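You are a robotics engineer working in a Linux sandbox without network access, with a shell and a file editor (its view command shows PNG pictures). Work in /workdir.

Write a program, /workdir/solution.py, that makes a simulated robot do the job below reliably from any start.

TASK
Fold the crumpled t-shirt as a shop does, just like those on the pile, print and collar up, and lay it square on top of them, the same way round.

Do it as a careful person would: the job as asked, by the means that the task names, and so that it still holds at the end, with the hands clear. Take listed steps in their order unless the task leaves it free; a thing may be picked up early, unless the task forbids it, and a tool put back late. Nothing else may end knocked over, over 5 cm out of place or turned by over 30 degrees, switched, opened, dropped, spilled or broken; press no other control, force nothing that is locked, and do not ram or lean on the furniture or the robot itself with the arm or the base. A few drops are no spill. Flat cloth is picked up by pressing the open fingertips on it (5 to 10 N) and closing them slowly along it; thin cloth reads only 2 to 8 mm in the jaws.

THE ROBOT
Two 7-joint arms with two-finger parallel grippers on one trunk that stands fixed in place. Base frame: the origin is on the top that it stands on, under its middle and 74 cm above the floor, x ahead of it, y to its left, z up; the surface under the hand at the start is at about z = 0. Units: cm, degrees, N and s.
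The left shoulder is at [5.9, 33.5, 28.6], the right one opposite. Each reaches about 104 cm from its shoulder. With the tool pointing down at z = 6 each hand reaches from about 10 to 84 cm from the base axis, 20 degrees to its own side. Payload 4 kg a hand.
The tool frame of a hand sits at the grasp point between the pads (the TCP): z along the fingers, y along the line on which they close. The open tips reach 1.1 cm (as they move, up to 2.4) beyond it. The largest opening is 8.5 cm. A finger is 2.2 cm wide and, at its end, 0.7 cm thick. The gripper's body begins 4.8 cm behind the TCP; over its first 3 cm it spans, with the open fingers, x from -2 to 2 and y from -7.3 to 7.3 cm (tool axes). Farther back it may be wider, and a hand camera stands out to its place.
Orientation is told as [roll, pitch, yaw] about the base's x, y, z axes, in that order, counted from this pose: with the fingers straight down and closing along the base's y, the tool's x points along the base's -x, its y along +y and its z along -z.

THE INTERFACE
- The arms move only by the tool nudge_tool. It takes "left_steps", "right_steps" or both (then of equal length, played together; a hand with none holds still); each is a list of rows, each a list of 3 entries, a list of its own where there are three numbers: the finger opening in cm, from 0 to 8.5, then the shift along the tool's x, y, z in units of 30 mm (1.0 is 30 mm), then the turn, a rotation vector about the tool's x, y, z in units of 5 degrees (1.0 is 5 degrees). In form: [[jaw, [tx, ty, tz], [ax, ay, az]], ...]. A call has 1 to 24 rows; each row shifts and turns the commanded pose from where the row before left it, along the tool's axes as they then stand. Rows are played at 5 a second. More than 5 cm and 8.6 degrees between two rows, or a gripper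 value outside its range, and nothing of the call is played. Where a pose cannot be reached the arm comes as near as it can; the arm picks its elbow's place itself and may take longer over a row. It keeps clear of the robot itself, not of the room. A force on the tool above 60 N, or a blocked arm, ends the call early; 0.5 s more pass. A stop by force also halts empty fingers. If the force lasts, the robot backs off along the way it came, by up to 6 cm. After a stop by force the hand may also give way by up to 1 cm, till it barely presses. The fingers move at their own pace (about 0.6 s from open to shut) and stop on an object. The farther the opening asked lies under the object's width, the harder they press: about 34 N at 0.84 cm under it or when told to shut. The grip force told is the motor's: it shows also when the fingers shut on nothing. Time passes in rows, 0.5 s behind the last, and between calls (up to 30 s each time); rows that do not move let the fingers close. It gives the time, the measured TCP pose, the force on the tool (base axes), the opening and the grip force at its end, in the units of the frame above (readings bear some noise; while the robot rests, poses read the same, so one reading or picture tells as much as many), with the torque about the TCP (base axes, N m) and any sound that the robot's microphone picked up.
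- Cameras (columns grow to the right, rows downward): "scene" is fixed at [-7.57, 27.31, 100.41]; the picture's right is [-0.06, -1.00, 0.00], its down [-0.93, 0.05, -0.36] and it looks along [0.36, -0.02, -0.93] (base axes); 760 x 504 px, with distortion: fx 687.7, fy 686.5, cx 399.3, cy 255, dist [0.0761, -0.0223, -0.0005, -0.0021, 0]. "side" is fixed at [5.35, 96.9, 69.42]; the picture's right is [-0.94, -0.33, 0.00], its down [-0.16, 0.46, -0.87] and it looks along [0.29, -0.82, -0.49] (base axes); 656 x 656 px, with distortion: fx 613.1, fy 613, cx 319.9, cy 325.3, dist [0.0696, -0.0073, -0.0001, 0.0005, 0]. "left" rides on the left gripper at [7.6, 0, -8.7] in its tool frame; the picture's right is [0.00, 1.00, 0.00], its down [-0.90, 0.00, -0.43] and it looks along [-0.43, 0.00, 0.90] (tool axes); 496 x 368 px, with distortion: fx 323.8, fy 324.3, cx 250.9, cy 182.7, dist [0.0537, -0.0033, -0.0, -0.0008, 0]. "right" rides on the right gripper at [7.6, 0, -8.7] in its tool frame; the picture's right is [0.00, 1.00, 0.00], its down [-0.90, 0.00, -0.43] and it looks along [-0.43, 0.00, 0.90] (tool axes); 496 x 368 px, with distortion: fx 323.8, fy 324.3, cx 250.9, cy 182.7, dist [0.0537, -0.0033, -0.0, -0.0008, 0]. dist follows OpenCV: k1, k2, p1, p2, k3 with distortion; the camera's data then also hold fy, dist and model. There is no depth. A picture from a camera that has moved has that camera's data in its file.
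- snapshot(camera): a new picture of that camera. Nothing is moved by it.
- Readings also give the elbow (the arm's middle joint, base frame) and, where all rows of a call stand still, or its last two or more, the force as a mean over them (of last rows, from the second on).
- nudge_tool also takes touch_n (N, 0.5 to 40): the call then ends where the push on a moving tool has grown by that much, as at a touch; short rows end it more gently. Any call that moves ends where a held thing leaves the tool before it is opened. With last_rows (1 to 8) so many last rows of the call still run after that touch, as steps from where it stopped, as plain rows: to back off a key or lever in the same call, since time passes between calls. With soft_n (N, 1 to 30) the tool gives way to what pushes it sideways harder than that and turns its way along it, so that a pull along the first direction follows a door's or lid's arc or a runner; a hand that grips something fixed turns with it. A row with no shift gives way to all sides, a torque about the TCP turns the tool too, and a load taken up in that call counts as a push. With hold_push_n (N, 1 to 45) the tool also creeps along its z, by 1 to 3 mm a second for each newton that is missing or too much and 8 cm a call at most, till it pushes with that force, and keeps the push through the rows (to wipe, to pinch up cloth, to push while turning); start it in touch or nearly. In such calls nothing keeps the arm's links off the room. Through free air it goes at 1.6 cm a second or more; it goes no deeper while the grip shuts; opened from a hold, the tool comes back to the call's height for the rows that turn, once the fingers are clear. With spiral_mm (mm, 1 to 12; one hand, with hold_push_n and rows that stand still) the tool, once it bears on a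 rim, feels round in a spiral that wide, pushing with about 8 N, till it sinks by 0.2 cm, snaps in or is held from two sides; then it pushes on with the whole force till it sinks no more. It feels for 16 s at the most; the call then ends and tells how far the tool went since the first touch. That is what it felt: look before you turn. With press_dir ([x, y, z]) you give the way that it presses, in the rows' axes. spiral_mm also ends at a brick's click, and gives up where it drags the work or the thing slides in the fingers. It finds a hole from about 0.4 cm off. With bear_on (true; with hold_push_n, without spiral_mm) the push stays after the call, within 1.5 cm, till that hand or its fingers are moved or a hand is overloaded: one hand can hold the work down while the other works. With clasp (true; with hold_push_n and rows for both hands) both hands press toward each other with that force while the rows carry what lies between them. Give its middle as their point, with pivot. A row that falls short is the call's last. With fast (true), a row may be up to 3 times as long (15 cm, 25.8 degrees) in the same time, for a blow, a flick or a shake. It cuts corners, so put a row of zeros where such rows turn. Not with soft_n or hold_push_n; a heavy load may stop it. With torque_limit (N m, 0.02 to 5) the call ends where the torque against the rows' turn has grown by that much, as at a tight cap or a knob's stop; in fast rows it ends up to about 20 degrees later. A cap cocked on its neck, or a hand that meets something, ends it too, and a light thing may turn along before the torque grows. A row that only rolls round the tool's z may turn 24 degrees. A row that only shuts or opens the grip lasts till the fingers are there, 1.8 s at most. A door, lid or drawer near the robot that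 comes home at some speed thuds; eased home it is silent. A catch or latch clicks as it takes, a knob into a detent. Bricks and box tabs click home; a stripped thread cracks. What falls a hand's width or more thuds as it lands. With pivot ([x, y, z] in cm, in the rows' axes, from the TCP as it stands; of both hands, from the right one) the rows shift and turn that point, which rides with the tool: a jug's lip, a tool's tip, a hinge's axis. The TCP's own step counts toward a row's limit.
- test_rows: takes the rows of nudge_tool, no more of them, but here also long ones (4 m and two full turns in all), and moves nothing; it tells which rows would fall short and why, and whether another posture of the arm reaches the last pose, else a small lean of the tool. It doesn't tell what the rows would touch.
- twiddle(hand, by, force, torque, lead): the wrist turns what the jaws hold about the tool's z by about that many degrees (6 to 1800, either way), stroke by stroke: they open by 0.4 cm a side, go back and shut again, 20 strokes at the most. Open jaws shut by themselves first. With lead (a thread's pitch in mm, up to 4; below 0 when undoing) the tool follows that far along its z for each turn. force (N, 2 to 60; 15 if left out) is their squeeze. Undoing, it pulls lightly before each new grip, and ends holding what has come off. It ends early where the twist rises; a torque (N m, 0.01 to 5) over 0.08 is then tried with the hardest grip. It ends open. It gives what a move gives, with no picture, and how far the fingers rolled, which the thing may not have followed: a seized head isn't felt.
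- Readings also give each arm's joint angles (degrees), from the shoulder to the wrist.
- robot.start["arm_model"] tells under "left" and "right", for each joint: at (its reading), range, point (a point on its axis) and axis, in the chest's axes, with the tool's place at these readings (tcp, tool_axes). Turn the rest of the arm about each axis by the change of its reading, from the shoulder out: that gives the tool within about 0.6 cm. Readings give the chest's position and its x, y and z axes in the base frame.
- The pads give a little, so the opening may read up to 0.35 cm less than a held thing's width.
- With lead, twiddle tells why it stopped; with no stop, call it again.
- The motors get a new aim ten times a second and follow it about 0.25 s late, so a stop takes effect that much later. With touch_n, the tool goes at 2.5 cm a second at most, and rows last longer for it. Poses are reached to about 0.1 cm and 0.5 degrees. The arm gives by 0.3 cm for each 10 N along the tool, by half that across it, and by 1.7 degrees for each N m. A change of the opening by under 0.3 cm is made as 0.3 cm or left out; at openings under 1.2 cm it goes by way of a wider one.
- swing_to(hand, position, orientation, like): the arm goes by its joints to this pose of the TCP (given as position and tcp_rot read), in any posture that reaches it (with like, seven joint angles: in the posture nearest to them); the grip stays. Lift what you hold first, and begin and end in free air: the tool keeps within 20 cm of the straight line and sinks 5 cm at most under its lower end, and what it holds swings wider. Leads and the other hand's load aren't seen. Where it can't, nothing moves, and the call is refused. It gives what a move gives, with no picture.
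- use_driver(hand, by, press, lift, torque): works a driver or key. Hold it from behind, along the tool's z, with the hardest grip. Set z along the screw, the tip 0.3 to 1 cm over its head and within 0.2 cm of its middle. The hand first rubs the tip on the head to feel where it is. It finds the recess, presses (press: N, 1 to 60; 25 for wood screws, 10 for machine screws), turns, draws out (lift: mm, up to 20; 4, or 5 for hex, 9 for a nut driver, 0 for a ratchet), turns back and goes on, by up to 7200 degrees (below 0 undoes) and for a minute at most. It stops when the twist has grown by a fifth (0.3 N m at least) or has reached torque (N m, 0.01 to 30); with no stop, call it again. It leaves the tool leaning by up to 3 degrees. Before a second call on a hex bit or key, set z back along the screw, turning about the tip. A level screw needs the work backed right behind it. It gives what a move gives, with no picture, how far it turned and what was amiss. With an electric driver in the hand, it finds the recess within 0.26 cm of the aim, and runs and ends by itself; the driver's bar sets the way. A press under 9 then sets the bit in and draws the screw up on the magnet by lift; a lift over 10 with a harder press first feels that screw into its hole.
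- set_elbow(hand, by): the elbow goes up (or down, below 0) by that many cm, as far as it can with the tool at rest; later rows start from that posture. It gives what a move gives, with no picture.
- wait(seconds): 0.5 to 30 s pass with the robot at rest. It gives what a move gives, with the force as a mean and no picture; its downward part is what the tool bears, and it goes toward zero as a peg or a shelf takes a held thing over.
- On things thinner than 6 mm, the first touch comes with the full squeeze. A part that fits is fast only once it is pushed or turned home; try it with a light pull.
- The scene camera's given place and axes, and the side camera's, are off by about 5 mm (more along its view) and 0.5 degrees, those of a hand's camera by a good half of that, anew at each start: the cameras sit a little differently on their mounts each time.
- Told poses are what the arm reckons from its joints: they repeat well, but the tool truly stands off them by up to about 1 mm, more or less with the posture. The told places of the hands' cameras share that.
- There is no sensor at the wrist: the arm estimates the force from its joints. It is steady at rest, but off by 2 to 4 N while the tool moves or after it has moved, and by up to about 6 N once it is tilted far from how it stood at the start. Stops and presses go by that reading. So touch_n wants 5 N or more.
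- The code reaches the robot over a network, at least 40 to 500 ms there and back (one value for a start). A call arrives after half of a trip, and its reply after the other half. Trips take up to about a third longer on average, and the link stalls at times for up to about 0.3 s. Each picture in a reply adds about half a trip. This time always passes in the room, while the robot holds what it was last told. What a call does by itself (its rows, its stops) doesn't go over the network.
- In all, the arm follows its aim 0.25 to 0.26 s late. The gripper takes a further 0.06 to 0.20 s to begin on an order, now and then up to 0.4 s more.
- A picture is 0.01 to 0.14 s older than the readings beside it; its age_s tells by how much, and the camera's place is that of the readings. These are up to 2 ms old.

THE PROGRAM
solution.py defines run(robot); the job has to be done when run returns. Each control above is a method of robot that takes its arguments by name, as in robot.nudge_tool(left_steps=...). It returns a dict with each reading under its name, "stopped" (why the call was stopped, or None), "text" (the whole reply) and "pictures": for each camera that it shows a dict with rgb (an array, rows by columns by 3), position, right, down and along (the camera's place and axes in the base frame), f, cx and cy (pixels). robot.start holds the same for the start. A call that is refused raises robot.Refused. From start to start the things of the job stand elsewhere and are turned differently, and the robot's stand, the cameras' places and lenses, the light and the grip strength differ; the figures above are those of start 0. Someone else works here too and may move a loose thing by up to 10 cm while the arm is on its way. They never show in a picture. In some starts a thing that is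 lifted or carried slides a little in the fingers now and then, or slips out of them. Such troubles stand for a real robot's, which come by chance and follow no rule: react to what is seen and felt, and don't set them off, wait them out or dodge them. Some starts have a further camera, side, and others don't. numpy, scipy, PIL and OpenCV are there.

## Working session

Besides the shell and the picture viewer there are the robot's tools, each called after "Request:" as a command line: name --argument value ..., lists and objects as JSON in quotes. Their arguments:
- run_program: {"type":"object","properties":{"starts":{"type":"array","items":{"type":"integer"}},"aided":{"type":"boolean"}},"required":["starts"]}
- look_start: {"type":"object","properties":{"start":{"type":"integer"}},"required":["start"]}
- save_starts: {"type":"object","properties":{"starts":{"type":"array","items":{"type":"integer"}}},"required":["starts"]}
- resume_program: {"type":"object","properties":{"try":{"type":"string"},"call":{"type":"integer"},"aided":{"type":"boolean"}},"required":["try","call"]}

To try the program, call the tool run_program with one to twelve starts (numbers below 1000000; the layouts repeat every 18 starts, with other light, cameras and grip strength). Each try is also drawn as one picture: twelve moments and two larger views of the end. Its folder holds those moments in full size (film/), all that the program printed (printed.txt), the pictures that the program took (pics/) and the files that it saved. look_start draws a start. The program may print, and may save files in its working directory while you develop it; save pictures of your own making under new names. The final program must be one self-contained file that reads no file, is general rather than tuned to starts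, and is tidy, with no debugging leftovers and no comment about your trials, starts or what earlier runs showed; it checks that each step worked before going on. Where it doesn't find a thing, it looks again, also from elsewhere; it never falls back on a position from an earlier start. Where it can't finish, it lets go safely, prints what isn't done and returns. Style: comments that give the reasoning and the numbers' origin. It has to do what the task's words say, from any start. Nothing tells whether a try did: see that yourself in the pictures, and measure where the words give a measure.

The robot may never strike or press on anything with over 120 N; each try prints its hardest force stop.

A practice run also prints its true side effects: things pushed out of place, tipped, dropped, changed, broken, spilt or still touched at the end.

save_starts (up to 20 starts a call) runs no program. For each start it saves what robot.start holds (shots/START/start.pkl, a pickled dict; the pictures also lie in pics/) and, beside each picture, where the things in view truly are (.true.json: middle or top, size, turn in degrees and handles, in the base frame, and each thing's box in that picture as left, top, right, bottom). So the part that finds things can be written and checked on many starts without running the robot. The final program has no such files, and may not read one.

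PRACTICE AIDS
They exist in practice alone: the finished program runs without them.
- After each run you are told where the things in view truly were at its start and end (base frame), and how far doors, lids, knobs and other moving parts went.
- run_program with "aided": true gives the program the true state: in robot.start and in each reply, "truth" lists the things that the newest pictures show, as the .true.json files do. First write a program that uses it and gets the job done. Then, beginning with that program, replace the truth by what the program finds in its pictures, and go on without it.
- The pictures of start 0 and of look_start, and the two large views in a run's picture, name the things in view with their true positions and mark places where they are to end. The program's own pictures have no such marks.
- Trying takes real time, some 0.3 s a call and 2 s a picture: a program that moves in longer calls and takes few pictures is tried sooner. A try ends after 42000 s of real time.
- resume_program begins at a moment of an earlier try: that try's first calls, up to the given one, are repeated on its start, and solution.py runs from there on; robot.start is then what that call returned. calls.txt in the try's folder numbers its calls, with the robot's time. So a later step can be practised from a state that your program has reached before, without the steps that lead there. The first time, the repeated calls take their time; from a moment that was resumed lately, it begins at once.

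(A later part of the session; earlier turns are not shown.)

```bash
cd /workdir && cat dev/e_eyes.py dev/f_find.py
```

```text
# ---------------------------------------------------------------- looking

def balanced(rgb):
    """The picture with the table, its largest bright and colourless part, made a neutral 180."""
    px = rgb[::4, ::4].reshape(-1, 3).astype(np.float32)
    plain = px[np.ptp(px, axis=1) < 0.27 * px.max(1)]
    if len(plain) < 300:
        return rgb.astype(np.float32)
    light = plain.sum(1)
    return rgb * (180 / np.maximum(np.median(plain[light >= np.median(light)], 0), 1)).astype(np.float32)


def in_view(lens, eye, R, points, balls):
    """Which points a hand's camera at `eye` would see past its open fingers and the robot's links."""
    h, w = lens['rgb'].shape[:2]
    u, v = project(dict(lens, position=eye, right=R[:, 1], down=R @ (-.902, 0, -.431), along=R @ (-.431, 0, .902)),
                   points).T
    framed = (u > 6) & (u < w - 6) & (v > 6) & (v < h - 6) & ((v < 0.6 * h) | (abs(u - w / 2) < 0.2 * w))
    rays, centres = points - eye, balls[:, :3] - eye
    t = np.clip(rays @ centres.T / (rays ** 2).sum(1)[:, None], 0, 1)
    return framed & (np.linalg.norm(t[..., None] * rays[:, None] - centres, axis=-1) > balls[:, 3] + 1).all(1)


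def look_at(arms, points, heights=(50, 57, 64), avoid=()):
    """A hand's picture of these points from as nearly above as may be, and away from the places in `avoid`."""
    room, centre = arms.room, (points.min(0) + points.max(0)) / 2
    eyes = np.array([centre + (x, y, z) for x in range(-24, 25, 8) for y in range(-24, 25, 8) for z in heights])
    eyes, yaws = np.repeat(eyes, 12, 0), np.tile(np.arange(0, 360, 30), len(eyes))
    off = eyes - centre
    slant = np.degrees(np.arctan2(np.hypot(*off[:, :2].T), off[:, 2]))
    # The points are put 8 degrees above the middle of the picture, whose lower corners the fingers cover.
    R = leaned(0, unit(off[:, :2]) * slant[:, None]) @ TOOL_DOWN @ tool(yaws, LENS_PITCH - 8)
    cost = (slant / 20) ** 2 + off[:, 2] / 40
    for place in avoid:
        cost += np.maximum(18 - np.linalg.norm((eyes - place)[:, :2], axis=1), 0)
    sight = np.array([[*(centre + (0, 0, z)), np.ptp(points[:, :2], axis=0).max() / 2.5] for z in (0, 25, 50)])
    options = []
    for hand in HANDS:
        other, lens = OTHER[hand], arms.robot.start['pictures'][hand]
        q = inverse(hand, eyes - R @ LENS, R)
        for rest, effort in ((arms.joints(other), 0), (parking(room, other, np.vstack([sight, column_balls(hand)])), .3)):
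            beside = arm_balls(other, rest)
            able = np.flatnonzero(slack(room, hand, q, beside) > 1)
            for i in able[np.argsort(cost[able])[:150]]:
                balls = np.vstack([beside, MAST, *map(column_balls, HANDS), arm_balls(hand, q[i])[:-len(HAND_BALLS)]])
                missed = 1 - in_view(lens, eyes[i], R[i], points, balls).mean()
                way = abs(q[i] - arms.joints(hand)).max() / 400
                options.append((20 * missed + cost[i] + effort + way, hand, {other: rest, hand: q[i]}))
    for _, hand, goals in sorted(options, key=lambda o: o[0])[:25]:
        if arms.find_ways(goals) is not None:
            arms.travel(goals)
            if arms.jaw[hand] < 8.5:
                arms.work_jaws({hand: [8.5]})
            cam = arms.picture(hand)
            room.add(cam)
            return cam
    raise Trouble('no place to look from')


def patch(centre, radius, z=0.):
    """Points that fill a level disc."""
    return np.array([at(centre + radius * r * heading(a), z) for r in (0.5, 1) for a in range(0, 360, 20)])


# ---------------------------------------------------------------- finding the pile and the shirt

DISC_RADIUS = 4.68  # of the print's blue disc, measured on the pile's shirts
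RING = 3.5 * heading(np.arange(0, 360, 20)).T


def blue_pixels(rgb):
    r, g, b = np.moveaxis(cv2.GaussianBlur(np.asarray(rgb, np.float32), (0, 0), 1.0), -1, 0)
    return (b - g > 0.13 * b + 2) & (g - r > 0.2 * g) & (b > 45)


def read_prints(cam, centre, half, z):
    """Every whole print, taken to lie on the level z: (middle of its disc, bearing of the collar, radius)."""
    chart = Chart(centre, half, 5)
    rgb, free, blue, cloth = chart.warp(cam, z, cam['rgb'], ~cam['hidden'], blue_pixels(cam['rgb']), cloth_pixels(cam['rgb']))
    xy, found = chart.cells(), []
    blue = shrink(blue * free > 0.5, 1)
    blobs = ndimage.label(grow(blue, 2 * chart.scale))[0] * grow(blue, 1)  # the fish cuts the disc in two
    for i in 1 + np.flatnonzero(np.bincount(blobs.ravel())[1:] > 15 * chart.scale ** 2):
        hull = cv2.convexHull(xy[blobs == i].astype(np.float32))
        moments, reach = cv2.moments(hull), cv2.minEnclosingCircle(hull)[1]
        middle, radius = np.array([moments['m10'], moments['m01']]) / moments['m00'], np.sqrt(moments['m00'] / np.pi)
        if not (3.5 < reach < 6.2 and radius > 0.85 * reach):
            continue
        # The text is a bar paler than the cloth, just beyond the disc on the side away from the collar.
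        red = rgb[..., 0] / np.maximum(rgb[..., 1], 1)
        pale = np.clip((red - np.median(red[cloth > 0.5])) / 0.3, 0, 1) * (free > 0.5)
        bar = np.array([(x, y) for x in np.arange(-5, 5.1, 0.5) for y in (-0.4, 0, 0.4)])

        def contrast(a, d):
            rows = [chart.read(pale, middle + (bar - (0, d + e)) @ turn2(a - 90).T).mean() for e in (0, -1.3, 1.4)]
            return rows[0] - max(rows[1:]), a, d

        _, a, d = max(contrast(a, d) for a in range(0, 360, 5) for d in radius * np.arange(1.2, 1.6, 0.1))
        strength, a, d = max(contrast(a + b, d + e) for b in range(-6, 7) for e in (-0.3, 0, 0.3))
        if strength > 0.3:
            found.append((middle, a + 2, reach))  # the letters' weight slants the bar by 2 degrees
    return found


class Pile(Frame):
    """The top shirt of the pile, from its middle."""
    size = np.array([18.9, 22.9])
    DISC_AT = -2.25  # where a folded shirt's print lies along its length

    def __init__(self, disc_middle, collar, top):
        self.centre, self.top = disc_middle - self.DISC_AT * heading(collar), top
        super().__init__(self.centre, collar)

    def box(self, margin):
        return self.world(np.array([(-1, -1), (1, -1), (1, 1), (-1, 1)]) * (self.size / 2 + margin))

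    def covers(self, cam):
        """The pixels of a picture that the pile may fill; its lower shirts stand out by up to a centimetre."""
        outline = project(cam, [at(xy, z) for xy in self.box(0.9) for z in (0, self.top - 1)])
        mask = np.zeros(cam['hidden'].shape, np.uint8)
        if outline.min() > -5e3:
            cv2.fillConvexPoly(mask, cv2.convexHull(outline.astype(np.int32)), 1)
        return mask > 0


def piles_in(cam, centre, half):
    """The prints that lie well above the table, in the middle of a cloth rectangle of a folded shirt's size."""
    found, cloth = [], ndimage.binary_fill_holes(cloth_pixels(cam['rgb']))
    for middle, collar, radius in read_prints(cam, centre, half, 6):
        # A print that looks larger than it is lies nearer to the camera.
        eye, nearer = cam['position'], DISC_RADIUS / radius
        top = eye[2] - (eye[2] - 6) * nearer
        level = (top + 6) / 2 if eye[2] < 55 else 6
        pile = Pile(eye[:2] + (middle - eye[:2]) * (eye[2] - level) / (eye[2] - 6), collar, level)
        ring = np.vstack([np.linspace(a, b, 8) for a, b in zip(pile.box(-2.8), np.roll(pile.box(-2.8), 1, 0))])
        u, v = project(cam, np.c_[ring, np.full(len(ring), level)]).T
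        seen = ndimage.map_coordinates((~cam['hidden']).astype(float), [v, u], order=0) > 0
        if seen.mean() > 0.6 and ndimage.map_coordinates(cloth.astype(float), [v, u], order=0)[seen].mean() > 0.7:
            found.append(pile)
    return found


class Sighting:
    """The shirt as seen from above, put together from one or more pictures."""

    def __init__(self, room, cams, near, z):
        self.chart = chart = Chart(near, 62, 4)
        self.known, cloth, self.blue = np.zeros((3, chart.n, chart.n), bool)
        self.rgb = np.zeros((chart.n, chart.n, 3), np.float32)
        on_table = grow(chart.fill(room.corners), 10 * chart.scale)
        for cam in cams:
            pile = room.pile.covers(cam)
            teal = cloth_pixels(cam['rgb']) & ~pile
            free = ~cam['hidden'] | teal  # nothing on the robot is teal
            rgb, free, teal, blue = chart.warp(cam, z, cam['rgb'], free, teal, blue_pixels(cam['rgb']) & teal)
            new = (free > 0.99) & ~self.known
            self.rgb[new], cloth[new], self.blue[new] = rgb[new], teal[new] > 0.5, blue[new] > 0.5
            self.known |= new
        # White and orange of the print are holes in the teal; a gap in the cloth that shows the table is larger.
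        parts, count = ndimage.label(grow(shrink(cloth & on_table, 2), 2))
        sizes = np.bincount(parts.ravel(), minlength=2)[1:] / chart.scale ** 2
        self.mask = ndimage.binary_fill_holes(grow(parts == 1 + sizes.argmax(), 2) & cloth) if sizes.max() > 100 else parts < 0
        self.blue &= shrink(self.mask, 2)
        self.area = self.mask.sum() / chart.scale ** 2
        self.points = chart.cells()[self.mask]
        self.cut_off = chart.cells()[grow(self.mask, 2) & ~self.known]
        if self.area:
            self.centre = self.points.mean(0)
            contours = cv2.findContours(self.mask.astype(np.uint8), cv2.RETR_EXTERNAL, cv2.CHAIN_APPROX_NONE)[0]
            self.outline = chart.world(max(contours, key=len)[:, 0])
            prints = [p for cam in cams for p in read_prints(cam, self.centre, 30, z) if chart.read(self.blue, p[0][None] + RING).mean() > 0.5]
            self.print = prints[0] if prints else None

    def inside(self, xy, margin):
        """The nearest point that lies this far inside the outline."""
        core = self.chart.cells()[shrink(self.mask, margin * self.chart.scale)]
        return core[np.linalg.norm(core - xy, axis=1).argmin()]

    def tip_near(self, xy, radius=5.):
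        """The outline's sharpest point within this radius, and the direction from it into the cloth."""
        apart = np.linalg.norm(self.outline - xy, axis=1)
        nearby = self.outline[apart <= max(radius, apart.min())]
        inside = np.linalg.norm(self.points[::3] - nearby[:, None], axis=-1) < 5
        best = inside.sum(1).argmin()
        return nearby[best], unit(self.points[::3][inside[best]].mean(0) - nearby[best])


def note_pile(room, cam):
    """Someone may have moved the pile: take it from any picture that shows it well."""
    found = [p for p in piles_in(cam, room.pile.centre, 26) if np.linalg.norm(p.centre - room.pile.centre) < 14]
    if found:
        room.pile = min(found, key=lambda p: np.linalg.norm(p.centre - room.pile.centre))
    return bool(found)


def survey(arms, cams, pile=None):
    """Finds the table and, unless it is given, the pile; returns where the shirt is."""
    room = arms.room
    for cam in cams:
        room.add(cam)
        room.fit()
    chart, visited = room.chart, []
    cells = chart.cells()
    for _ in range(9):
        room.pile = pile or next((p for cam in cams[::-1] for p in piles_in(cam, room.corners.mean(0), 80)), None)
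        on_table = grow(chart.fill(room.corners), 4)
        seen, cloth = np.zeros((2, chart.n, chart.n))
        for cam in cams:
            free = ~cam['hidden'] & ~(room.pile.covers(cam) if room.pile else False)
            free, teal = chart.warp(cam, 2, free, cloth_pixels(cam['rgb']) & free)
            seen, cloth = seen + free, cloth + teal
        parts, count = ndimage.label(shrink(on_table & (cloth > 0.5 * seen + 0.1), 1))
        blobs = sorted((cells[parts == i + 1] for i in range(count)), key=len, reverse=True)
        blobs = [b.mean(0) for b in blobs if len(b) > 25]
        if room.pile and blobs:
            return blobs[0]
        # Something is missing: look at any cloth not yet seen from above, then at the largest unseen part of the table.
        unseen = ndimage.uniform_filter((grow(on_table, 8) & (seen < 0.5)) + 0.01 * on_table, 31) * shrink(on_table, 10)
        for place in visited:
            unseen[np.linalg.norm(cells - place, axis=-1) < 18] = 0
        places = [b for b in blobs if all(np.linalg.norm(b - v) > 12 for v in visited)]
        visited.append(places[0] if places else cells.reshape(-1, 2)[unseen.argmax()])
        cams.append(look_at(arms, patch(visited[-1], 24)))
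        room.fit()
    raise Trouble('the %s was not found' % ('shirt' if room.pile else 'pile'))


def see_shirt(arms, points):
    """Looks at the shirt from above, again and from elsewhere till all of it has been seen.
    Points above the table tell of a folded shirt, which is seen from nearer."""
    room, cams, near = arms.room, [], points.mean(0)[:2]
    z, heights = (2, (40, 46)) if points[0, 2] else (0.8, (52, 60, 68))
    for attempt in range(4):
        cams.append(look_at(arms, points, heights, avoid=[c['position'] for c in cams]))
        room.fit()
        note_pile(room, cams[-1])
        shirt = Sighting(room, cams, near, z)
        if shirt.area and len(shirt.cut_off) < 24:
            return shirt
        if shirt.area:
            points = np.vstack([patch(xy, 7) for xy in shirt.cut_off[::1 + len(shirt.cut_off) // 5]] + [patch(shirt.centre, 8)])
        else:
            points = patch(near + 18 * heading(120 * attempt), 25)
    if shirt.area:
        return shirt
    raise Trouble('the shirt was not found')


# The right half of the flat shirt, measured from above: x across, y toward the collar, 0 at the neck's middle.
HALF = np.array([(0, 0), (3.5, 0.2), (5.2, 1.0), (13.5, -2.8), (24.2, -10), (19, -18), (15.8, -16.6), (15.8, -41.2)])
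PATTERN = np.vstack([HALF, HALF[:0:-1] * (-1, 1)])
HALF_WIDTH, LENGTH, DISC, MIDDLE = 15.8, 41.2, np.array([0, -12.2]), np.array([0, -20])


class Fit(Frame):
    """The pattern laid over a sighting so that as much of their outlines agree as can. Folds only take cloth
    away from the pattern, so outline that falls inside it costs nothing and outline outside it does."""
    sheet = Chart((0, -20), 60, 4)
    inside = sheet.fill(PATTERN)
    distance = (ndimage.distance_transform_edt(~inside) - ndimage.distance_transform_edt(inside)) / sheet.scale

    def __init__(self, shirt):
        """A print that shows whole holds the pattern, to within about 1 cm and 5 degrees."""
        self.shirt, edge = shirt, shirt.outline[::3]

        def agreement(pose):
            return self.merit(self.sheet.read(self.distance, (edge - pose[:2]) @ turn2(pose[2])), 0.9).mean()

        def loss(pose):
            if not shirt.print:
                return -agreement(pose)
            off = pose[:2] + turn2(pose[2]) @ DISC - shirt.print[0]
            return -agreement(pose) + 0.1 * (off @ off + (wrap(pose[2] + 90 - shirt.print[1]) / 8) ** 2)

        starts = self.guesses(edge) if not shirt.print else \
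            [np.r_[shirt.print[0] - DISC[1] * heading(shirt.print[1]), shirt.print[1] - 90 + a] for a in (-5, 0, 5)]
        best = min((minimize(loss, p, method='Nelder-Mead',
                             options=dict(initial_simplex=p + np.eye(4, 3) * (1, 1, 3), xatol=.05, fatol=2e-4))
                    for p in starts), key=lambda r: r.fun)
        self.agreement = agreement(best.x)
        self.place(best.x[:2], best.x[2] + 90)

    def place(self, neck, collar):
        super().__init__(neck, collar)
        self.outline = self.local(self.shirt.outline)

    def square_up(self, sides):
        """Turns the frame about the print till the folds on these sides run along it. Returns how far out each
        fold lies, from the shoulder to the hem."""
        ys = np.arange(-6, -37, -3.)
        for _ in range(3):
            folds = {s: np.array([self.side_at(s, y) for y in ys]) for s in sides}
            collar = self.collar - np.degrees(np.mean([np.polyfit(ys, s * folds[s], 1)[0] for s in sides]))
            self.place(self.shirt.print[0] - DISC[1] * heading(collar), collar)
        return folds

    def guesses(self, edge):
        grid, trials = Chart(self.shirt.centre, 50, 1), []
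        drawn = np.zeros((grid.n, grid.n), np.float32)
        np.add.at(drawn, tuple(np.clip(np.round(grid.pixel(edge)), 0, grid.n - 1).astype(int).T[::-1]), 1)
        wide, offsets = self.merit(self.distance, 1.4), Chart((0, 0), 68, 1).cells()
        for angle in range(0, 360, 6):
            scores = cv2.matchTemplate(self.sheet.read(wide, offsets @ turn2(angle) + (0, -20)), drawn, cv2.TM_CCORR)
            row, column = np.unravel_index(scores.argmax(), scores.shape)
            middle = self.shirt.centre - (np.array([column, row]) - (len(scores) - 1) / 2)
            trials.append((scores.max(), *(middle + 20 * heading(angle + 90)), angle))
        return [np.array(t[1:]) for t in sorted(trials, reverse=True)[:5]]

    @staticmethod
    def merit(distance, width):
        return np.exp(-(distance / width) ** 2 / 2) - 0.35 * np.clip(distance - 1, 0, 5)

    def shown(self, *corners, within=1.5):
        """The part of this run of the pattern's outline that the sighting's outline follows."""
        points = self.world(np.vstack([np.linspace(a, b, 2 + int(np.linalg.norm(np.subtract(a, b)))) for a, b in zip(corners, corners[1:])]))
        return (np.linalg.norm(points[:, None] - self.shirt.outline, axis=-1).min(1) < within).mean()

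    def face_up(self):
        """Whether the body lies print up. Blue at the very outline, with no text to go with it, is on a flap."""
        shirt = self.shirt
        if shirt.print:
            return True
        cell, red = shirt.chart.scale ** -2, shirt.rgb[..., 0] / np.maximum(shirt.rgb[..., 1], 1)
        text = (red > np.median(red[shirt.mask]) + 0.2) & (red < 1.1) & shrink(shirt.mask, 6) & ~grow(shirt.blue, 5)
        on_flap = (shirt.blue & ~shrink(shirt.mask, 6)).sum() * cell > 1.5
        note('text %.1f blue %.1f' % (text.sum() * cell, shirt.blue.sum() * cell), 'on flap', on_flap)  #DBG
        return text.sum() * cell > 2 or (shirt.blue.sum() * cell > 4 and not on_flap)
```

```bash
cd /workdir && cat dev/g_cloth.py
```

```text
# ---------------------------------------------------------------- handling cloth

CLOSE_ROWS = [1, 1, 1, .75, .5, .25, 0]  # three rows for the press to build up, then the slow closing


def pinch(arms, carry, opening):
    """Brings the hands to the start of their tracks and pinches the cloth there; True if all hold some."""
    arms.travel(carry.approach)
    arms.jaw.update({h: opening for h in carry.hands})
    # Aimed just over the cloth; the press itself finds it.
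    arms.must_play({h: [(p + 3 * UP, R), (p, R)] for h, [(p, R)] in carry.paths(0, 1).items()})
    arms.work_jaws({h: [opening * part for part in CLOSE_ROWS] for h in carry.hands}, hold_push_n=7)
    weak = [h for h in holding(arms, carry.hands) if arms.state[h + '_finger_force'] < 12]
    if weak:
        arms.work_jaws({h: [0.35, 0] for h in weak})
    return holding(arms, carry.hands) == carry.hands


def holding(arms, hands):
    """Empty jaws read 0; the thinnest pinch of this cloth reads 1.5 mm."""
    return [h for h in hands if arms.gap(h) > 0.09]


def let_go(arms, hands, away=(0, 0), opening=2.4):
    """Opens a little, so that the fingers do not shove the cloth, and draws them up and away."""
    arms.work_jaws({h: [opening] for h in hands})
    paths = {}
    for h in hands:
        p, R = arms.pose(h)
        back = -2 * R[:, 2] + at(away, 0)
        paths[h] = [(p + back, R), (p + back + max(4, APPROACH + TIP - 2 - p[2]) * UP, R)]
    arms.play(paths)


def carry_out(arms, carry, toward, opening):
    """Pinches, follows the tracks and lets go; True if the cloth was held all the way."""
    held = pinch(arms, carry, opening)
    if held:
        arms.must_play(carry.paths(1), stride=3)
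        held = holding(arms, carry.hands) == carry.hands
    let_go(arms, carry.hands, held * heading(toward))
    return held


def set_down(arms, hand):
    """After a slip: the hand that still holds the shirt lowers it alone, well inside the table."""
    room, (p, R), tip = arms.room, arms.pose(hand), arms.tip(hand)
    lean = unit(-R[:2, 2]) * np.degrees(np.arccos(min(1, -R[2, 2])))
    yaw = told_angles((leaned(0, lean) @ TOOL_DOWN).T @ R)[2]
    places = Chart(tip[:2], 40, 0.25).cells().reshape(-1, 2)
    cost = np.maximum(16 - np.min(room.elbow_room(places), 0), 0) + np.linalg.norm(places - tip[:2], axis=1) / 12
    for place in places[np.argsort(cost + room.ease.low(hand, places))[:40:4]]:
        over = at(place, max(tip[2], 20))
        tips = np.vstack([np.linspace(tip, over, 4), np.linspace(over, at(place, 5), 5)[1:]])
        carry = Carry(room, [Track(hand, Way(tips, 0, 0), np.full(len(tips), yaw), lean)])
        if carry.slack > 0 and arms.find_ways(carry.rest, making_way=False) is not None:
            arms.travel(carry.rest)
            arms.play(carry.paths(1))
            break
    let_go(arms, [hand])


def free_hands(arms):
    """After a mishap: puts down what is held and lifts the hands off the table.
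    Returns the points where to look for the shirt, if a hand had shut on it."""
    shut = [h for h in HANDS if arms.jaw[h] == 0]
    aloft = [h for h in holding(arms, shut) if arms.tip(h)[2] > 7][:1]
    others = [h for h in HANDS if h not in aloft and (h in shut or arms.tip(h)[2] < APPROACH - 2)]
    if others:
        let_go(arms, others)
    for hand in aloft:
        set_down(arms, hand)
    return patch(np.mean([arms.tip(h)[:2] for h in aloft or shut], 0), 24) if shut else None


class Ease:
    """Maps of how far a hand must lean to work at a place: on the table, and at the height of a hanging shirt."""

    def __init__(self, room):
        self.chart, self.maps = Chart((10, 0), 96, 0.25), {}
        cells = self.chart.cells()
        near = room.elbow_room(cells)[1] > -16
        for hand, z in itertools.product(HANDS, (1, 42)):
            xy = cells[near]
            out, cost = unit(xy - SHOULDER[hand][:2]), np.full(len(xy), 20.)
            for lean, side in itertools.product((0, -15, 15, -30, 30, -45, 45), (60, 180, 300)):
                R = leaned(bearing(out.T) + side, out * lean)
                room_left = slack(room, hand, joints_for(hand, np.c_[xy, np.full(len(xy), z)], R))
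                cost = np.minimum(cost, (lean / (25 if z < 9 else 45)) ** 2 + np.maximum(2 - room_left, 0) ** 2)
            self.maps[hand, z] = np.full(near.shape, 20.)
            self.maps[hand, z][near] = cost

    def low(self, hand, xy):
        return self.chart.read(self.maps[hand, 1], np.atleast_2d(xy))

    def high(self, hand, xy):
        return self.chart.read(self.maps[hand, 42], np.atleast_2d(xy))

    def both(self, left, right):
        """For the two hands at once; the left had better be on the left."""
        crossed = abs(wrap(bearing(np.atleast_2d(right - left).T) + 90))
        return self.low('left', left) + self.low('right', right) + (np.maximum(crossed - 70, 0) / 40) ** 2

    def pair(self, first, second):
        return np.minimum(self.both(first, second), self.both(second, first))


class Lay:
    """Lifting the shirt by one or two points till it hangs, and laying it out by drawing it over the table.
    The lay's own frame has its origin where the hands end, and y toward where they go.

    points, closings: where the jaws pinch, and along which bearings they close.
    out: the bearing from the cloth to the held edge. Drawn that way, the shirt keeps its face up.
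    span: the hands' distance with the edge taut; felt by force unless `known`.
    shape: the outline, in the lay's frame, that the cloth will have; its last `spare` cm need no room.
    lean: how far the hands had best lean ahead at the end, to let the pinched pleat lie down."""
    TOP = 8  # index of the point at which the shirt hangs and is stretched
    DRAG = 5  # how far the far end is drawn over the table, which pulls out its folds

    def __init__(self, points, closings, out, span, shape, flips=(False, True), known=False, splay=None,
                 lean=0, play=30, spare=0):
        self.points, self.closings, self.out, self.span = np.array(points), closings, out, span
        self.flips, self.known, self.splay, self.lean, self.play = flips, known, splay, lean, play
        self.shape = np.minimum(shape, (99, 2))
        self.depth, self.two = -self.shape[:, 1].min(), len(points) == 2
        needed, chart = np.maximum(self.shape, (-99, spare - self.depth)), Chart(self.shape.mean(0), 40, 0.2)
        self.cover = np.vstack([chart.cells()[chart.fill(needed)], needed])
        self.run = self.depth + self.DRAG - spare / 2

    def ways(self, end, toward, flip):
        n, turn = heading(toward), wrap(toward - self.out - 180 * flip)
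        middle, edge = self.points.mean(0), self.points[-1] - self.points[0]
        apart = np.linalg.norm(edge)
        height, top = self.depth + 3, end - n * self.run
        over = middle - heading(self.out) * self.depth / 3 + 0.15 * (top - middle)
        loose = (min(apart, self.span) - 1 if self.known else np.clip(apart, 20, 0.75 * self.span)) if self.two else 0
        # Columns: the middle of the held edge, its height, the hands' distance, the part of the turn made.
        keys = np.array([[*middle, 0.5, apart, 0], [*(0.85 * middle + 0.15 * over), 7, 0.7 * apart + 0.3 * loose, 0],
                         [*over, 0.85 * height, loose, 0.15], [*top, height, loose, 1], [*top, height, self.span, 1],
                         [*end, 1.5, self.span, 1]])
        steps = np.array([0, 1, 4, 7, self.TOP, 14])
        index = np.arange(steps[-1] + 1)
        rows = np.array([np.interp(index, steps, column) for column in keys.T]).T
        along = heading(bearing(edge) + turn * rows[:, 4]).T * rows[:, 3:4] / 2
        wish = np.interp(index, (self.TOP + 1, 13), (0, self.lean))[:, None] * n
        ways = []
        for sign, closing in zip((-1, 1), self.closings):
            turns = turn * rows[:, 4]
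            if self.splay:  # a crumpled corner is untwisted till it points out of the cloth
                into = bearing(-n * heading(self.splay)[0] - sign * unit(along[-1]) * heading(self.splay)[1])
                turns = turns + wrap(into - closing - turn) * np.minimum(index / 5, 1)
            ways.append(Way(np.c_[rows[:, :2] + sign * along, rows[:, 2]], turns, closing, self.play, wish))
        return ways

    def placements(self, room, merit):
        """(cost, end, toward, flip, hands), those with the most room and the least turning first."""
        ends = np.array([(x, y) for x in range(-60, 91, 3) for y in range(-90, 91, 3)], float)
        ends = ends[np.min(room.elbow_room(ends), 0) > 1]
        ease, options, line = room.ease, [], bearing(self.points[-1] - self.points[0])
        far = self.cover[:, 1].min()
        landing = self.cover[self.cover[:, 1] < far + 8] - (0, self.DRAG)
        for toward in room.angle + np.arange(0, 360, 15):
            n, axes = heading(toward), turn2(toward - 90)
            blocked, edge = room.elbow_room(ends[:, None] + self.cover @ axes.T)
            start = room.elbow_room(ends[:, None] + landing @ axes.T)[0]
            cost = 7 * (np.maximum(3 - blocked, 0) ** 2).mean(1) + 2 * (np.maximum(6 - edge, 0) ** 2).mean(1) ** 0.8 \
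                + 0.2 * (np.maximum(1 - start, 0) ** 2).mean(1) + (merit(ends, toward) if merit else 0)
            # None of the robot's feet may stand where the held edge sweeps.
            outside = abs((FEET[:, :2] - (ends - n * self.run / 2)[:, None]) @ axes) - (self.span / 2, self.run / 2)
            cost[(np.linalg.norm(np.maximum(outside, 0), axis=-1) < FEET[:, 2]).any(1)] = np.inf
            for flip, hands in itertools.product(self.flips, itertools.permutations(HANDS, len(self.points))):
                turn = wrap(toward - self.out - 180 * flip)
                total, half = cost + (turn / 150) ** 2, heading(line + turn) * self.span / 2
                for hand, sign, point in zip(hands, (-1, 1), self.points):
                    total = total + ease.low(hand, ends + sign * half) + ease.low(hand, point) \
                        + ease.high(hand, ends + sign * half - n * self.run)
                if self.two:  # the left hand had better stay on the left all through the turn
                    crossed = abs(wrap(line + np.linspace(0, turn, 5) + (90 if hands[0] == 'left' else -90)))
                    total = total + ((np.maximum(crossed - 70, 0) / 40) ** 2)[[0, -1]].sum() + 20 * (crossed.max() > 150)
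                options += [(total[i], ends[i], toward, flip, hands) for i in np.argsort(total)[:40] if total[i] < 99]
        return sorted(options, key=lambda o: o[0])

    def plan(self, arms, merit=None, check=None):
        """`merit` adds what comes next to the cost of the placements; `check` does so thoroughly for the few
        that are tried. True if one was found."""
        room, best, tried, checked = arms.room, None, [], 0
        for cost, end, toward, flip, hands in self.placements(room, merit):
            if any((flip, hands) == o[2:] and np.linalg.norm(end - o[0]) + abs(wrap(toward - o[1])) / 3 < 8 for o in tried):
                continue
            if len(tried) >= 60 or checked >= 10 or (best and (cost + 2 > best[0] or checked >= 6)):
                break
            ways = self.ways(end, toward, flip)
            curtain = np.linspace(ways[0].tips, ways[-1].tips, 9)[:, 3:, :2].reshape(-1, 1, 2)
            if (np.linalg.norm(curtain - FEET[:, :2], axis=-1) < FEET[:, 2]).any():
                continue
            tried.append((end, toward, flip, hands))
            carry = plan_carry(room, ways, [hands], tries=2)
            if carry and arms.find_ways(carry.approach) is not None:
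                cost += carry.strain / 3 + (check(end, toward) if check else 0)
                checked += 1
                if cost < (best[0] if best else np.inf):
                    best = cost, carry, end, toward, flip
        if best:
            self.cost, self.carry, self.end, self.toward, self.flip = best
        return best is not None

    def perform(self, arms):
        """True if the shirt was held all the way. Leaves in `expected` the points where to look for it."""
        carry, hands = self.carry, self.carry.hands
        self.expected = self.covered(self.points.mean(0), self.out)
        if not pinch(arms, carry, 3.5):
            let_go(arms, hands)
            return False
        for first, end in ((1, self.TOP), (self.TOP, self.TOP + 1), (self.TOP + 1, None)):
            if first == self.TOP and self.two and not self.known:
                self.stretch(arms)
            else:
                arms.must_play(carry.paths(first, end), stride=3.2 if self.known and not end else 4.4)
            if holding(arms, hands) != hands:
                self.expected = free_hands(arms)
                return False
        let_go(arms, hands, heading(self.toward))
        self.expected = self.covered(self.end, self.toward)
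        return True

    def covered(self, end, toward):
        middle = self.cover.mean(0)
        xy = end + (middle + 1.12 * (np.vstack([self.cover, self.shape]) - middle)) @ turn2(toward - 90).T
        return np.c_[xy, np.zeros(len(xy))]

    def stretch(self, arms):
        """Apart till the edge is taut; the stop comes 0.25 s late, and that much is given back."""
        carry = self.carry
        arms.play(carry.paths(self.TOP, self.TOP + 1), stride=1.5, touch_n=5)
        apart = arms.tip(carry.hands[1]) - arms.tip(carry.hands[0])
        held = np.linalg.norm(apart) - (2 if arms.state['stopped'] else 0)
        note('span %.1f' % held)  #DBG
        for t, sign in zip(carry.tracks, (1, -1)):
            t.tips[self.TOP:] += sign * unit(apart) * (self.span - held) / 2


def edge_ways(points, out, rows, play=0):
    """Ways for two points of a taut edge. The rows tell x, y and z of its middle and the bearing that it faces;
    the hands lean ahead by 22 degrees at the end, to let the pinched pleat lie down."""
    rows, half = np.array(rows), (points[1] - points[0]) / 2
    index, turns = np.arange(len(rows)), rows[:, 3] - out
    halves = np.array([turn2(t) @ (half + 0.2 * unit(half) * (i > 0)) for i, t in enumerate(turns)])
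    wish = np.interp(index, index[[-5, -2]], (0, 22))[:, None] * heading(rows[:, 3]).T
    return [Way(np.c_[rows[:, :2] + sign * halves, rows[:, 2]], turns, out, play, wish) for sign in SIDES]


def straight(start, out, profile):
    return [[*(start + ahead * heading(out)), z, out] for ahead, z in profile]


# Folding a flap under, as (outward, up) from the fold line. Lifted inward, the flap is drawn in; brought down
# outward, the body rolls over it. The cloth takes no crease, so earlier folds spring open wherever they hang free:
# the hands go only so high that the far part of the shirt still rests on the table.
SIDE_TUCK = [(0, .5), (-1.5, 3), (-5, 7), (-8.5, 11), (-12, 15), (-9, 12), (-6.3, 9.2), (-3, 6), (-.3, 3.5), (.7, 2), (.7, 1.2)]
HEM_TUCK = [(0, .7), (-1.5, 3.5), (-6, 9), (-11, 14.5), (-5, 14.5), (0, 10), (3, 5), (4.5, 2.5), (4.5, 1.8)]


class Tuck:
    """Folding under what lies beyond two points of the shirt."""

    def __init__(self, frame, grips, profile):
        self.points, self.profile = frame.world(grips), profile
        self.out = facing(self.points, frame.world(DISC))

    def plan(self, room, tries=3):
        rows = straight(self.points.mean(0), self.out, self.profile)
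        self.carry = plan_carry(room, edge_ways(self.points, self.out, rows, play=15), tries=tries)
        return self.carry is not None
```

```bash
cd /workdir && cat dev/g_packet.py
```

```text
# ---------------------------------------------------------------- the folded shirt

class Packet(Frame):
    """The folded shirt, from its middle. Its direction is the mean of what its print, its sides and its fold tell."""
    DISC_AT = -1.0  # where its print lies along its length

    def __init__(self, shirt):
        disc_middle, collar, _ = shirt.print
        for _ in range(3):
            super().__init__(disc_middle, collar)
            self.outline = self.local(shirt.outline)
            ys, xs = np.arange(-6, 10, 1.5), np.arange(-6, 6.1, 1.5)
            left, right = (np.array([self.side_at(s, y) for y in ys]) for s in SIDES)
            fold = np.array([self.end_at(-1, x) for x in xs])
            slants = -np.polyfit(ys, (right - left) / 2, 1)[0], np.polyfit(xs, fold, 1)[0]
            collar += (2 * np.degrees(slants[0]) + np.degrees(slants[1]) + wrap(shirt.print[1] - collar)) / 4
        top = np.percentile(self.outline[:, 1], 99)
        self.size = np.array([(left + right).mean(), top - fold.mean()])
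        super().__init__(self.world(((right - left).mean() / 2, (top + fold.mean()) / 2)), self.collar)
        self.outline, self.disc = self.local(shirt.outline), self.local(disc_middle)
        self.jutting = (abs(self.outline) - self.size / 2).max()
        self.filled = shirt.area / self.size.prod()

    def fault(self):
        """What keeps it from being like the pile's shirts, if anything. The task allows 2.5 cm in size and 1.5 cm
        sticking out; it spreads by about 1 cm more on its way up."""
        if (abs(self.size + (0.5, 0) - Pile.size) > 1.9).any():
            return 'it measures %.1f by %.1f cm' % tuple(self.size)
        if self.jutting > 1.5 or self.filled < 0.88:
            return 'it is not square'
        if abs(self.disc[0]) > 1.5 or not 11 < self.size[1] / 2 - self.disc[1] < 14.5:
            return 'its collar is not in the middle of its edge'
        return None


FOOTPRINT = np.array([(x, y) for x in (-9.5, -5, 0, 5, 9.5) for y in (-11, -5, 0, 5, 10.5)])


def sliding_course(room, start, goal):
    """Poses (x, y, collar) that lead the folded shirt from one frame to another, round the robot's feet and the
    pile: the cheapest way through a lattice of poses 3 cm and 12 degrees apart, smoothed."""
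    cells = Chart(goal.world((1.5, 1.5)), 135, 1 / 3, goal.collar - 90).cells().reshape(-1, 2)
    cells, turn = cells[room.elbow_room(cells)[1] > 2], wrap(goal.collar - start.collar)
    poses = np.array([(*xy, collar) for collar in goal.collar - 12 * np.arange(round(turn / 12) * (turn < 0) - 5,
                                                                               round(turn / 12) * (turn > 0) + 6) for xy in cells])
    blocked, edge = room.elbow_room(poses[:, None, :2] + FOOTPRINT @ np.swapaxes(about(2, poses[:, 2] - 90)[:, :2, :2], 1, 2))
    awkward = np.minimum(*(room.ease.low(h, poses[:, :2]) for h in HANDS))
    toll = 1 + (np.maximum(2.5 - blocked, 0) ** 2).sum(1) + 0.3 * (np.maximum(1 - edge, 0) ** 2).sum(1) + awkward / 3
    scale = (1, 1, 0.25)  # a turn by 4 degrees moves the corners by 1 cm
    tree, ends = cKDTree(poses * scale), np.array([[*start.origin, goal.collar - turn], [*goal.origin, goal.collar]])
    graph = tree.sparse_distance_matrix(tree, 5.3, output_type='coo_matrix')
    graph.data *= toll[graph.row] + toll[graph.col]
    first, last = tree.query(ends * scale)[1]
    way, before = [first], dijkstra(graph.tocsr(), indices=last, return_predecessors=True)[1]
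    while before[way[-1]] >= 0:
        way.append(before[way[-1]])
    course = np.vstack([ends[0], poses[way[1:-1]], ends[1]])
    course[1:-1] = (course[:-2] + course[1:-1] + course[2:]) / 3
    return course


def slide(arms, poses):
    """Presses two open fingertips on the middle of the folded shirt and takes it along these poses, as far as
    one hand can go. Cloth clings to cloth and to the pads better than to the table, so it moves as one piece.
    Returns where it is then."""
    room, options = arms.room, []
    offset, pitch = np.array(list(itertools.product(range(0, 360, 15), range(-40, 41, 10)))).T
    yaws = poses[:, 2] + offset[:, None]
    R = leaned(yaws, np.moveaxis(heading(yaws), 0, -1) * pitch[:, None, None])
    tips = np.c_[poses[:, :2], np.zeros(len(poses))]
    for hand in HANDS:
        q, above = (joints_for(hand, tips + z * UP, R) for z in (0.5, APPROACH))
        room_left = np.minimum(slack(room, hand, q), slack(room, hand, above))
        room_left[:, 1:][abs(np.diff(q, axis=1)).max(-1) > 60] = -1
        count = np.cumprod(room_left > 0.4, axis=1).sum(1)
        for i in np.flatnonzero(count >= min(len(poses), 3)):
            cost = len(poses) - count[i] + (pitch[i] / 25) ** 2 + max(2 - room_left[i, :count[i]].min(), 0) ** 2
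            options.append((cost, hand, R[i, :count[i]], q[i, :count[i]], above[i, 0]))
    for _, hand, R, q, first in sorted(options, key=lambda o: o[0])[:40]:
        rest = parking(room, OTHER[hand], arm_balls(hand, q[::2])[:, 5::2].reshape(-1, 4))
        goals = {hand: first, OTHER[hand]: rest}
        if real_slack(room, {hand: np.vstack([first, q]), OTHER[hand]: rest[None]}) > 0 and arms.find_ways(goals) is not None:
            break
    else:
        raise Trouble('no hand can slide the folded shirt')
    note('SLIDE', hand, len(R), told_angles(R[0]).round(), len(poses), poses[::4].round().tolist())  #DBG
    arms.travel(goals)
    arms.jaw[hand] = 8.5
    path = [(tip + 0.5 * UP - TIP * axes[:, 2], axes) for tip, axes in zip(tips, R)]
    arms.must_play({hand: [(path[0][0] + 3 * UP, R[0]), path[0]]})
    arms.work_jaws({hand: [8.5] * 5}, hold_push_n=6)
    pressed = arms.pose(hand)[0] - path[0][0]
    arms.play({hand: [(p + pressed, axes) for p, axes in path[1:]]}, stride=2.5, hold_push_n=6)
    p, axes = arms.pose(hand)
    arms.play({hand: [(p + 3 * UP, axes), (p + (APPROACH + 1) * UP, axes)]})
    return (p + TIP * axes[:, 2])[:2]


class Climb:
    """Drawing the folded shirt on to the pile from the pile's collar side, by both ends of its fold. The loose
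    end stays pressed on the table or the pile all the way, and the pile's edge combs the lower half straight.
    The hands go high over that edge: a flatter pull would drag the pile's top shirt along."""
    INSET = 1.6  # with the jaws 4 cm open, one fingertip lands just beyond the fold, so no ridge is left behind it
    LIFT = [(0, .8), (-.5, 4), (-.5, 8), (1, 12)]  # ahead and up
    OVER = [(10, 9), (4, 11), (-2, 12.5), (-5.5, 9.5)]  # along the pile and above it
    DOWN = [(3.2, 5), (2.5, 2.8), (2.5, 2)]  # short of where the fold is to lie, and above the pile

    opening = 4

    def __init__(self, frame, length):
        self.frame, self.length = frame, length

    def rows(self, pile, x):
        """The way of the fold's point at this x, as edge_ways takes it."""
        frame, out = self.frame, self.frame.collar + 180
        above = [[*pile.world((x, y)), pile.top + z, out + wrap(pile.collar - frame.collar)]
                 for y, z in self.OVER + [(y - self.length / 2, z) for y, z in self.DOWN]]
        rows = np.array(straight(frame.world((x, self.INSET - self.length / 2)), out, self.LIFT) + above)
        rows[3] += (rows[4] - rows[3]) * (0.3, 0.3, 0, 0.3)
        return rows

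    def choices(self, pile):
        # Where a hand cannot reach the far end of the fold, it takes hold nearer to the middle.
        for xs in ((-6.6, 6.6), (-4.5, 7), (-7, 4.5)):
            points = self.frame.world([(x, self.INSET - self.length / 2) for x in xs])
            yield edge_ways(points, self.frame.collar + 180, self.rows(pile, np.mean(xs)), play=15)

    def plan(self, room, tries=4):
        self.carry = next(filter(None, (plan_carry(room, ways, tries=tries) for ways in self.choices(room.pile))), None)
        return self.carry is not None

    def release(self, arms):
        let_go(arms, self.carry.hands, heading(arms.room.pile.collar + 180))


class OneHandClimb(Climb):
    """For a pile that only one hand can reach. The jaws gather the middle of the fold into a pleat, so that little
    is left to droop at either side, and spread it again by opening while they press on the pile."""
    INSET, DOWN, opening = 2.2, [(3, 5), (2.4, 2.8), (2.4, 1.4)], 8

    def choices(self, pile):
        rows = self.rows(pile, 0)
        yield [Way(rows[:, :3], rows[:, 3] - rows[0, 3], self.frame.collar + 90, play=0, give=0, ends_level=True)]

    def release(self, arms):
        arms.work_jaws({self.carry.hands[0]: [0, 0, 0, 1.5, 3, 4.5, 6, 7.5, 8.5]}, hold_push_n=5)
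        let_go(arms, self.carry.hands, opening=8.5)


def in_berth(pile, frame):
    x, y = pile.local(frame.origin)
    return abs(x) < 11 and 23 < y < 31 and abs(wrap(frame.collar - pile.collar)) < 22


def berths(room, length):
    """Frames at the pile's collar side from which to climb, the straightest and roomiest first.
    The jaws need 5.6 cm between their middle and the pile."""
    pile, found = room.pile, []
    for x, turn in itertools.product(range(-9, 10, 3), range(-16, 17, 8)):
        cos, sin = heading(abs(turn))
        frame = Frame(pile.world((x, pile.size[1] / 2 + 5.6 + 6.6 * sin + (length / 2 - Climb.INSET) * cos)), pile.collar + turn)
        blocked, edge = room.elbow_room(frame.world(FOOTPRINT))
        crowded = (np.maximum(0.5 - blocked, 0) ** 2).sum() / 5 + (np.maximum(-edge, 0) ** 2).sum() / 10
        found.append((crowded + (x / 5) ** 2 + (turn / 10) ** 2, frame))
    return [frame for _, frame in sorted(found, key=lambda f: f[0])]


def fault_on_pile(pile, cam):
    """What is amiss with the shirt that was laid on the pile, as told by its print and by the outline of all
    the cloth there; None if nothing is."""
    prints = read_prints(cam, pile.centre, 20, pile.top + 2)
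    if not prints:
        return 'its print does not show'
    middle, collar, _ = prints[0]
    chart = Chart(pile.centre, 22, 4, pile.collar - 90)
    parts = ndimage.label(shrink(chart.warp(cam, pile.top + 1, cloth_pixels(cam['rgb']))[0] > 0.5, 1))[0]
    cloth = grow(parts == 1 + np.bincount(parts.ravel())[1:].argmax(), 1)
    xy = pile.local(chart.cells()[cloth])
    over, off, turn = abs(xy) - pile.size / 2, pile.local(middle) - (0, Packet.DISC_AT), wrap(collar - pile.collar)
    note('ON PILE', off.round(1), 'turn %.1f' % turn, 'over', (-xy.min(0) - pile.size / 2).round(1), (xy.max(0) - pile.size / 2).round(1))  #DBG
    if over.max() > 2.4 or abs(off).max() > 2 or abs(turn) > 8:
        return 'it lies %.1f cm off, %.0f degrees askew and %.1f cm over the edge' % (abs(off).max(), abs(turn), over.max())
    # What shows beyond the pile's own shirts, which stand out by up to 1 cm, must be near the print's side too.
    if (abs(xy[over[:, 0] > 1.3, 0] - off[0]) > pile.size[0] / 2 + 2).any():
        return 'its lower half sticks out'
    return None


def take_off(arms):
    """Takes a shirt that lies badly off the pile, and puts it on the table."""
    room, pile = arms.room, arms.room.pile
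    for xy in ((0, -8), (0, 0), (0, 7), (6, 0), (-6, 0)):
        tips = [at(pile.world(xy), pile.top + z) for z in (0.8, 5, 14, 24, 32)]
        carry = plan_carry(room, [Way(tips, 0, pile.collar, play=90)])
        if carry and arms.find_ways(carry.approach) is not None:
            if pinch(arms, carry, 5):
                arms.must_play(carry.paths(1))
                return free_hands(arms)
            let_go(arms, carry.hands)
    return patch(pile.centre, 26)
```

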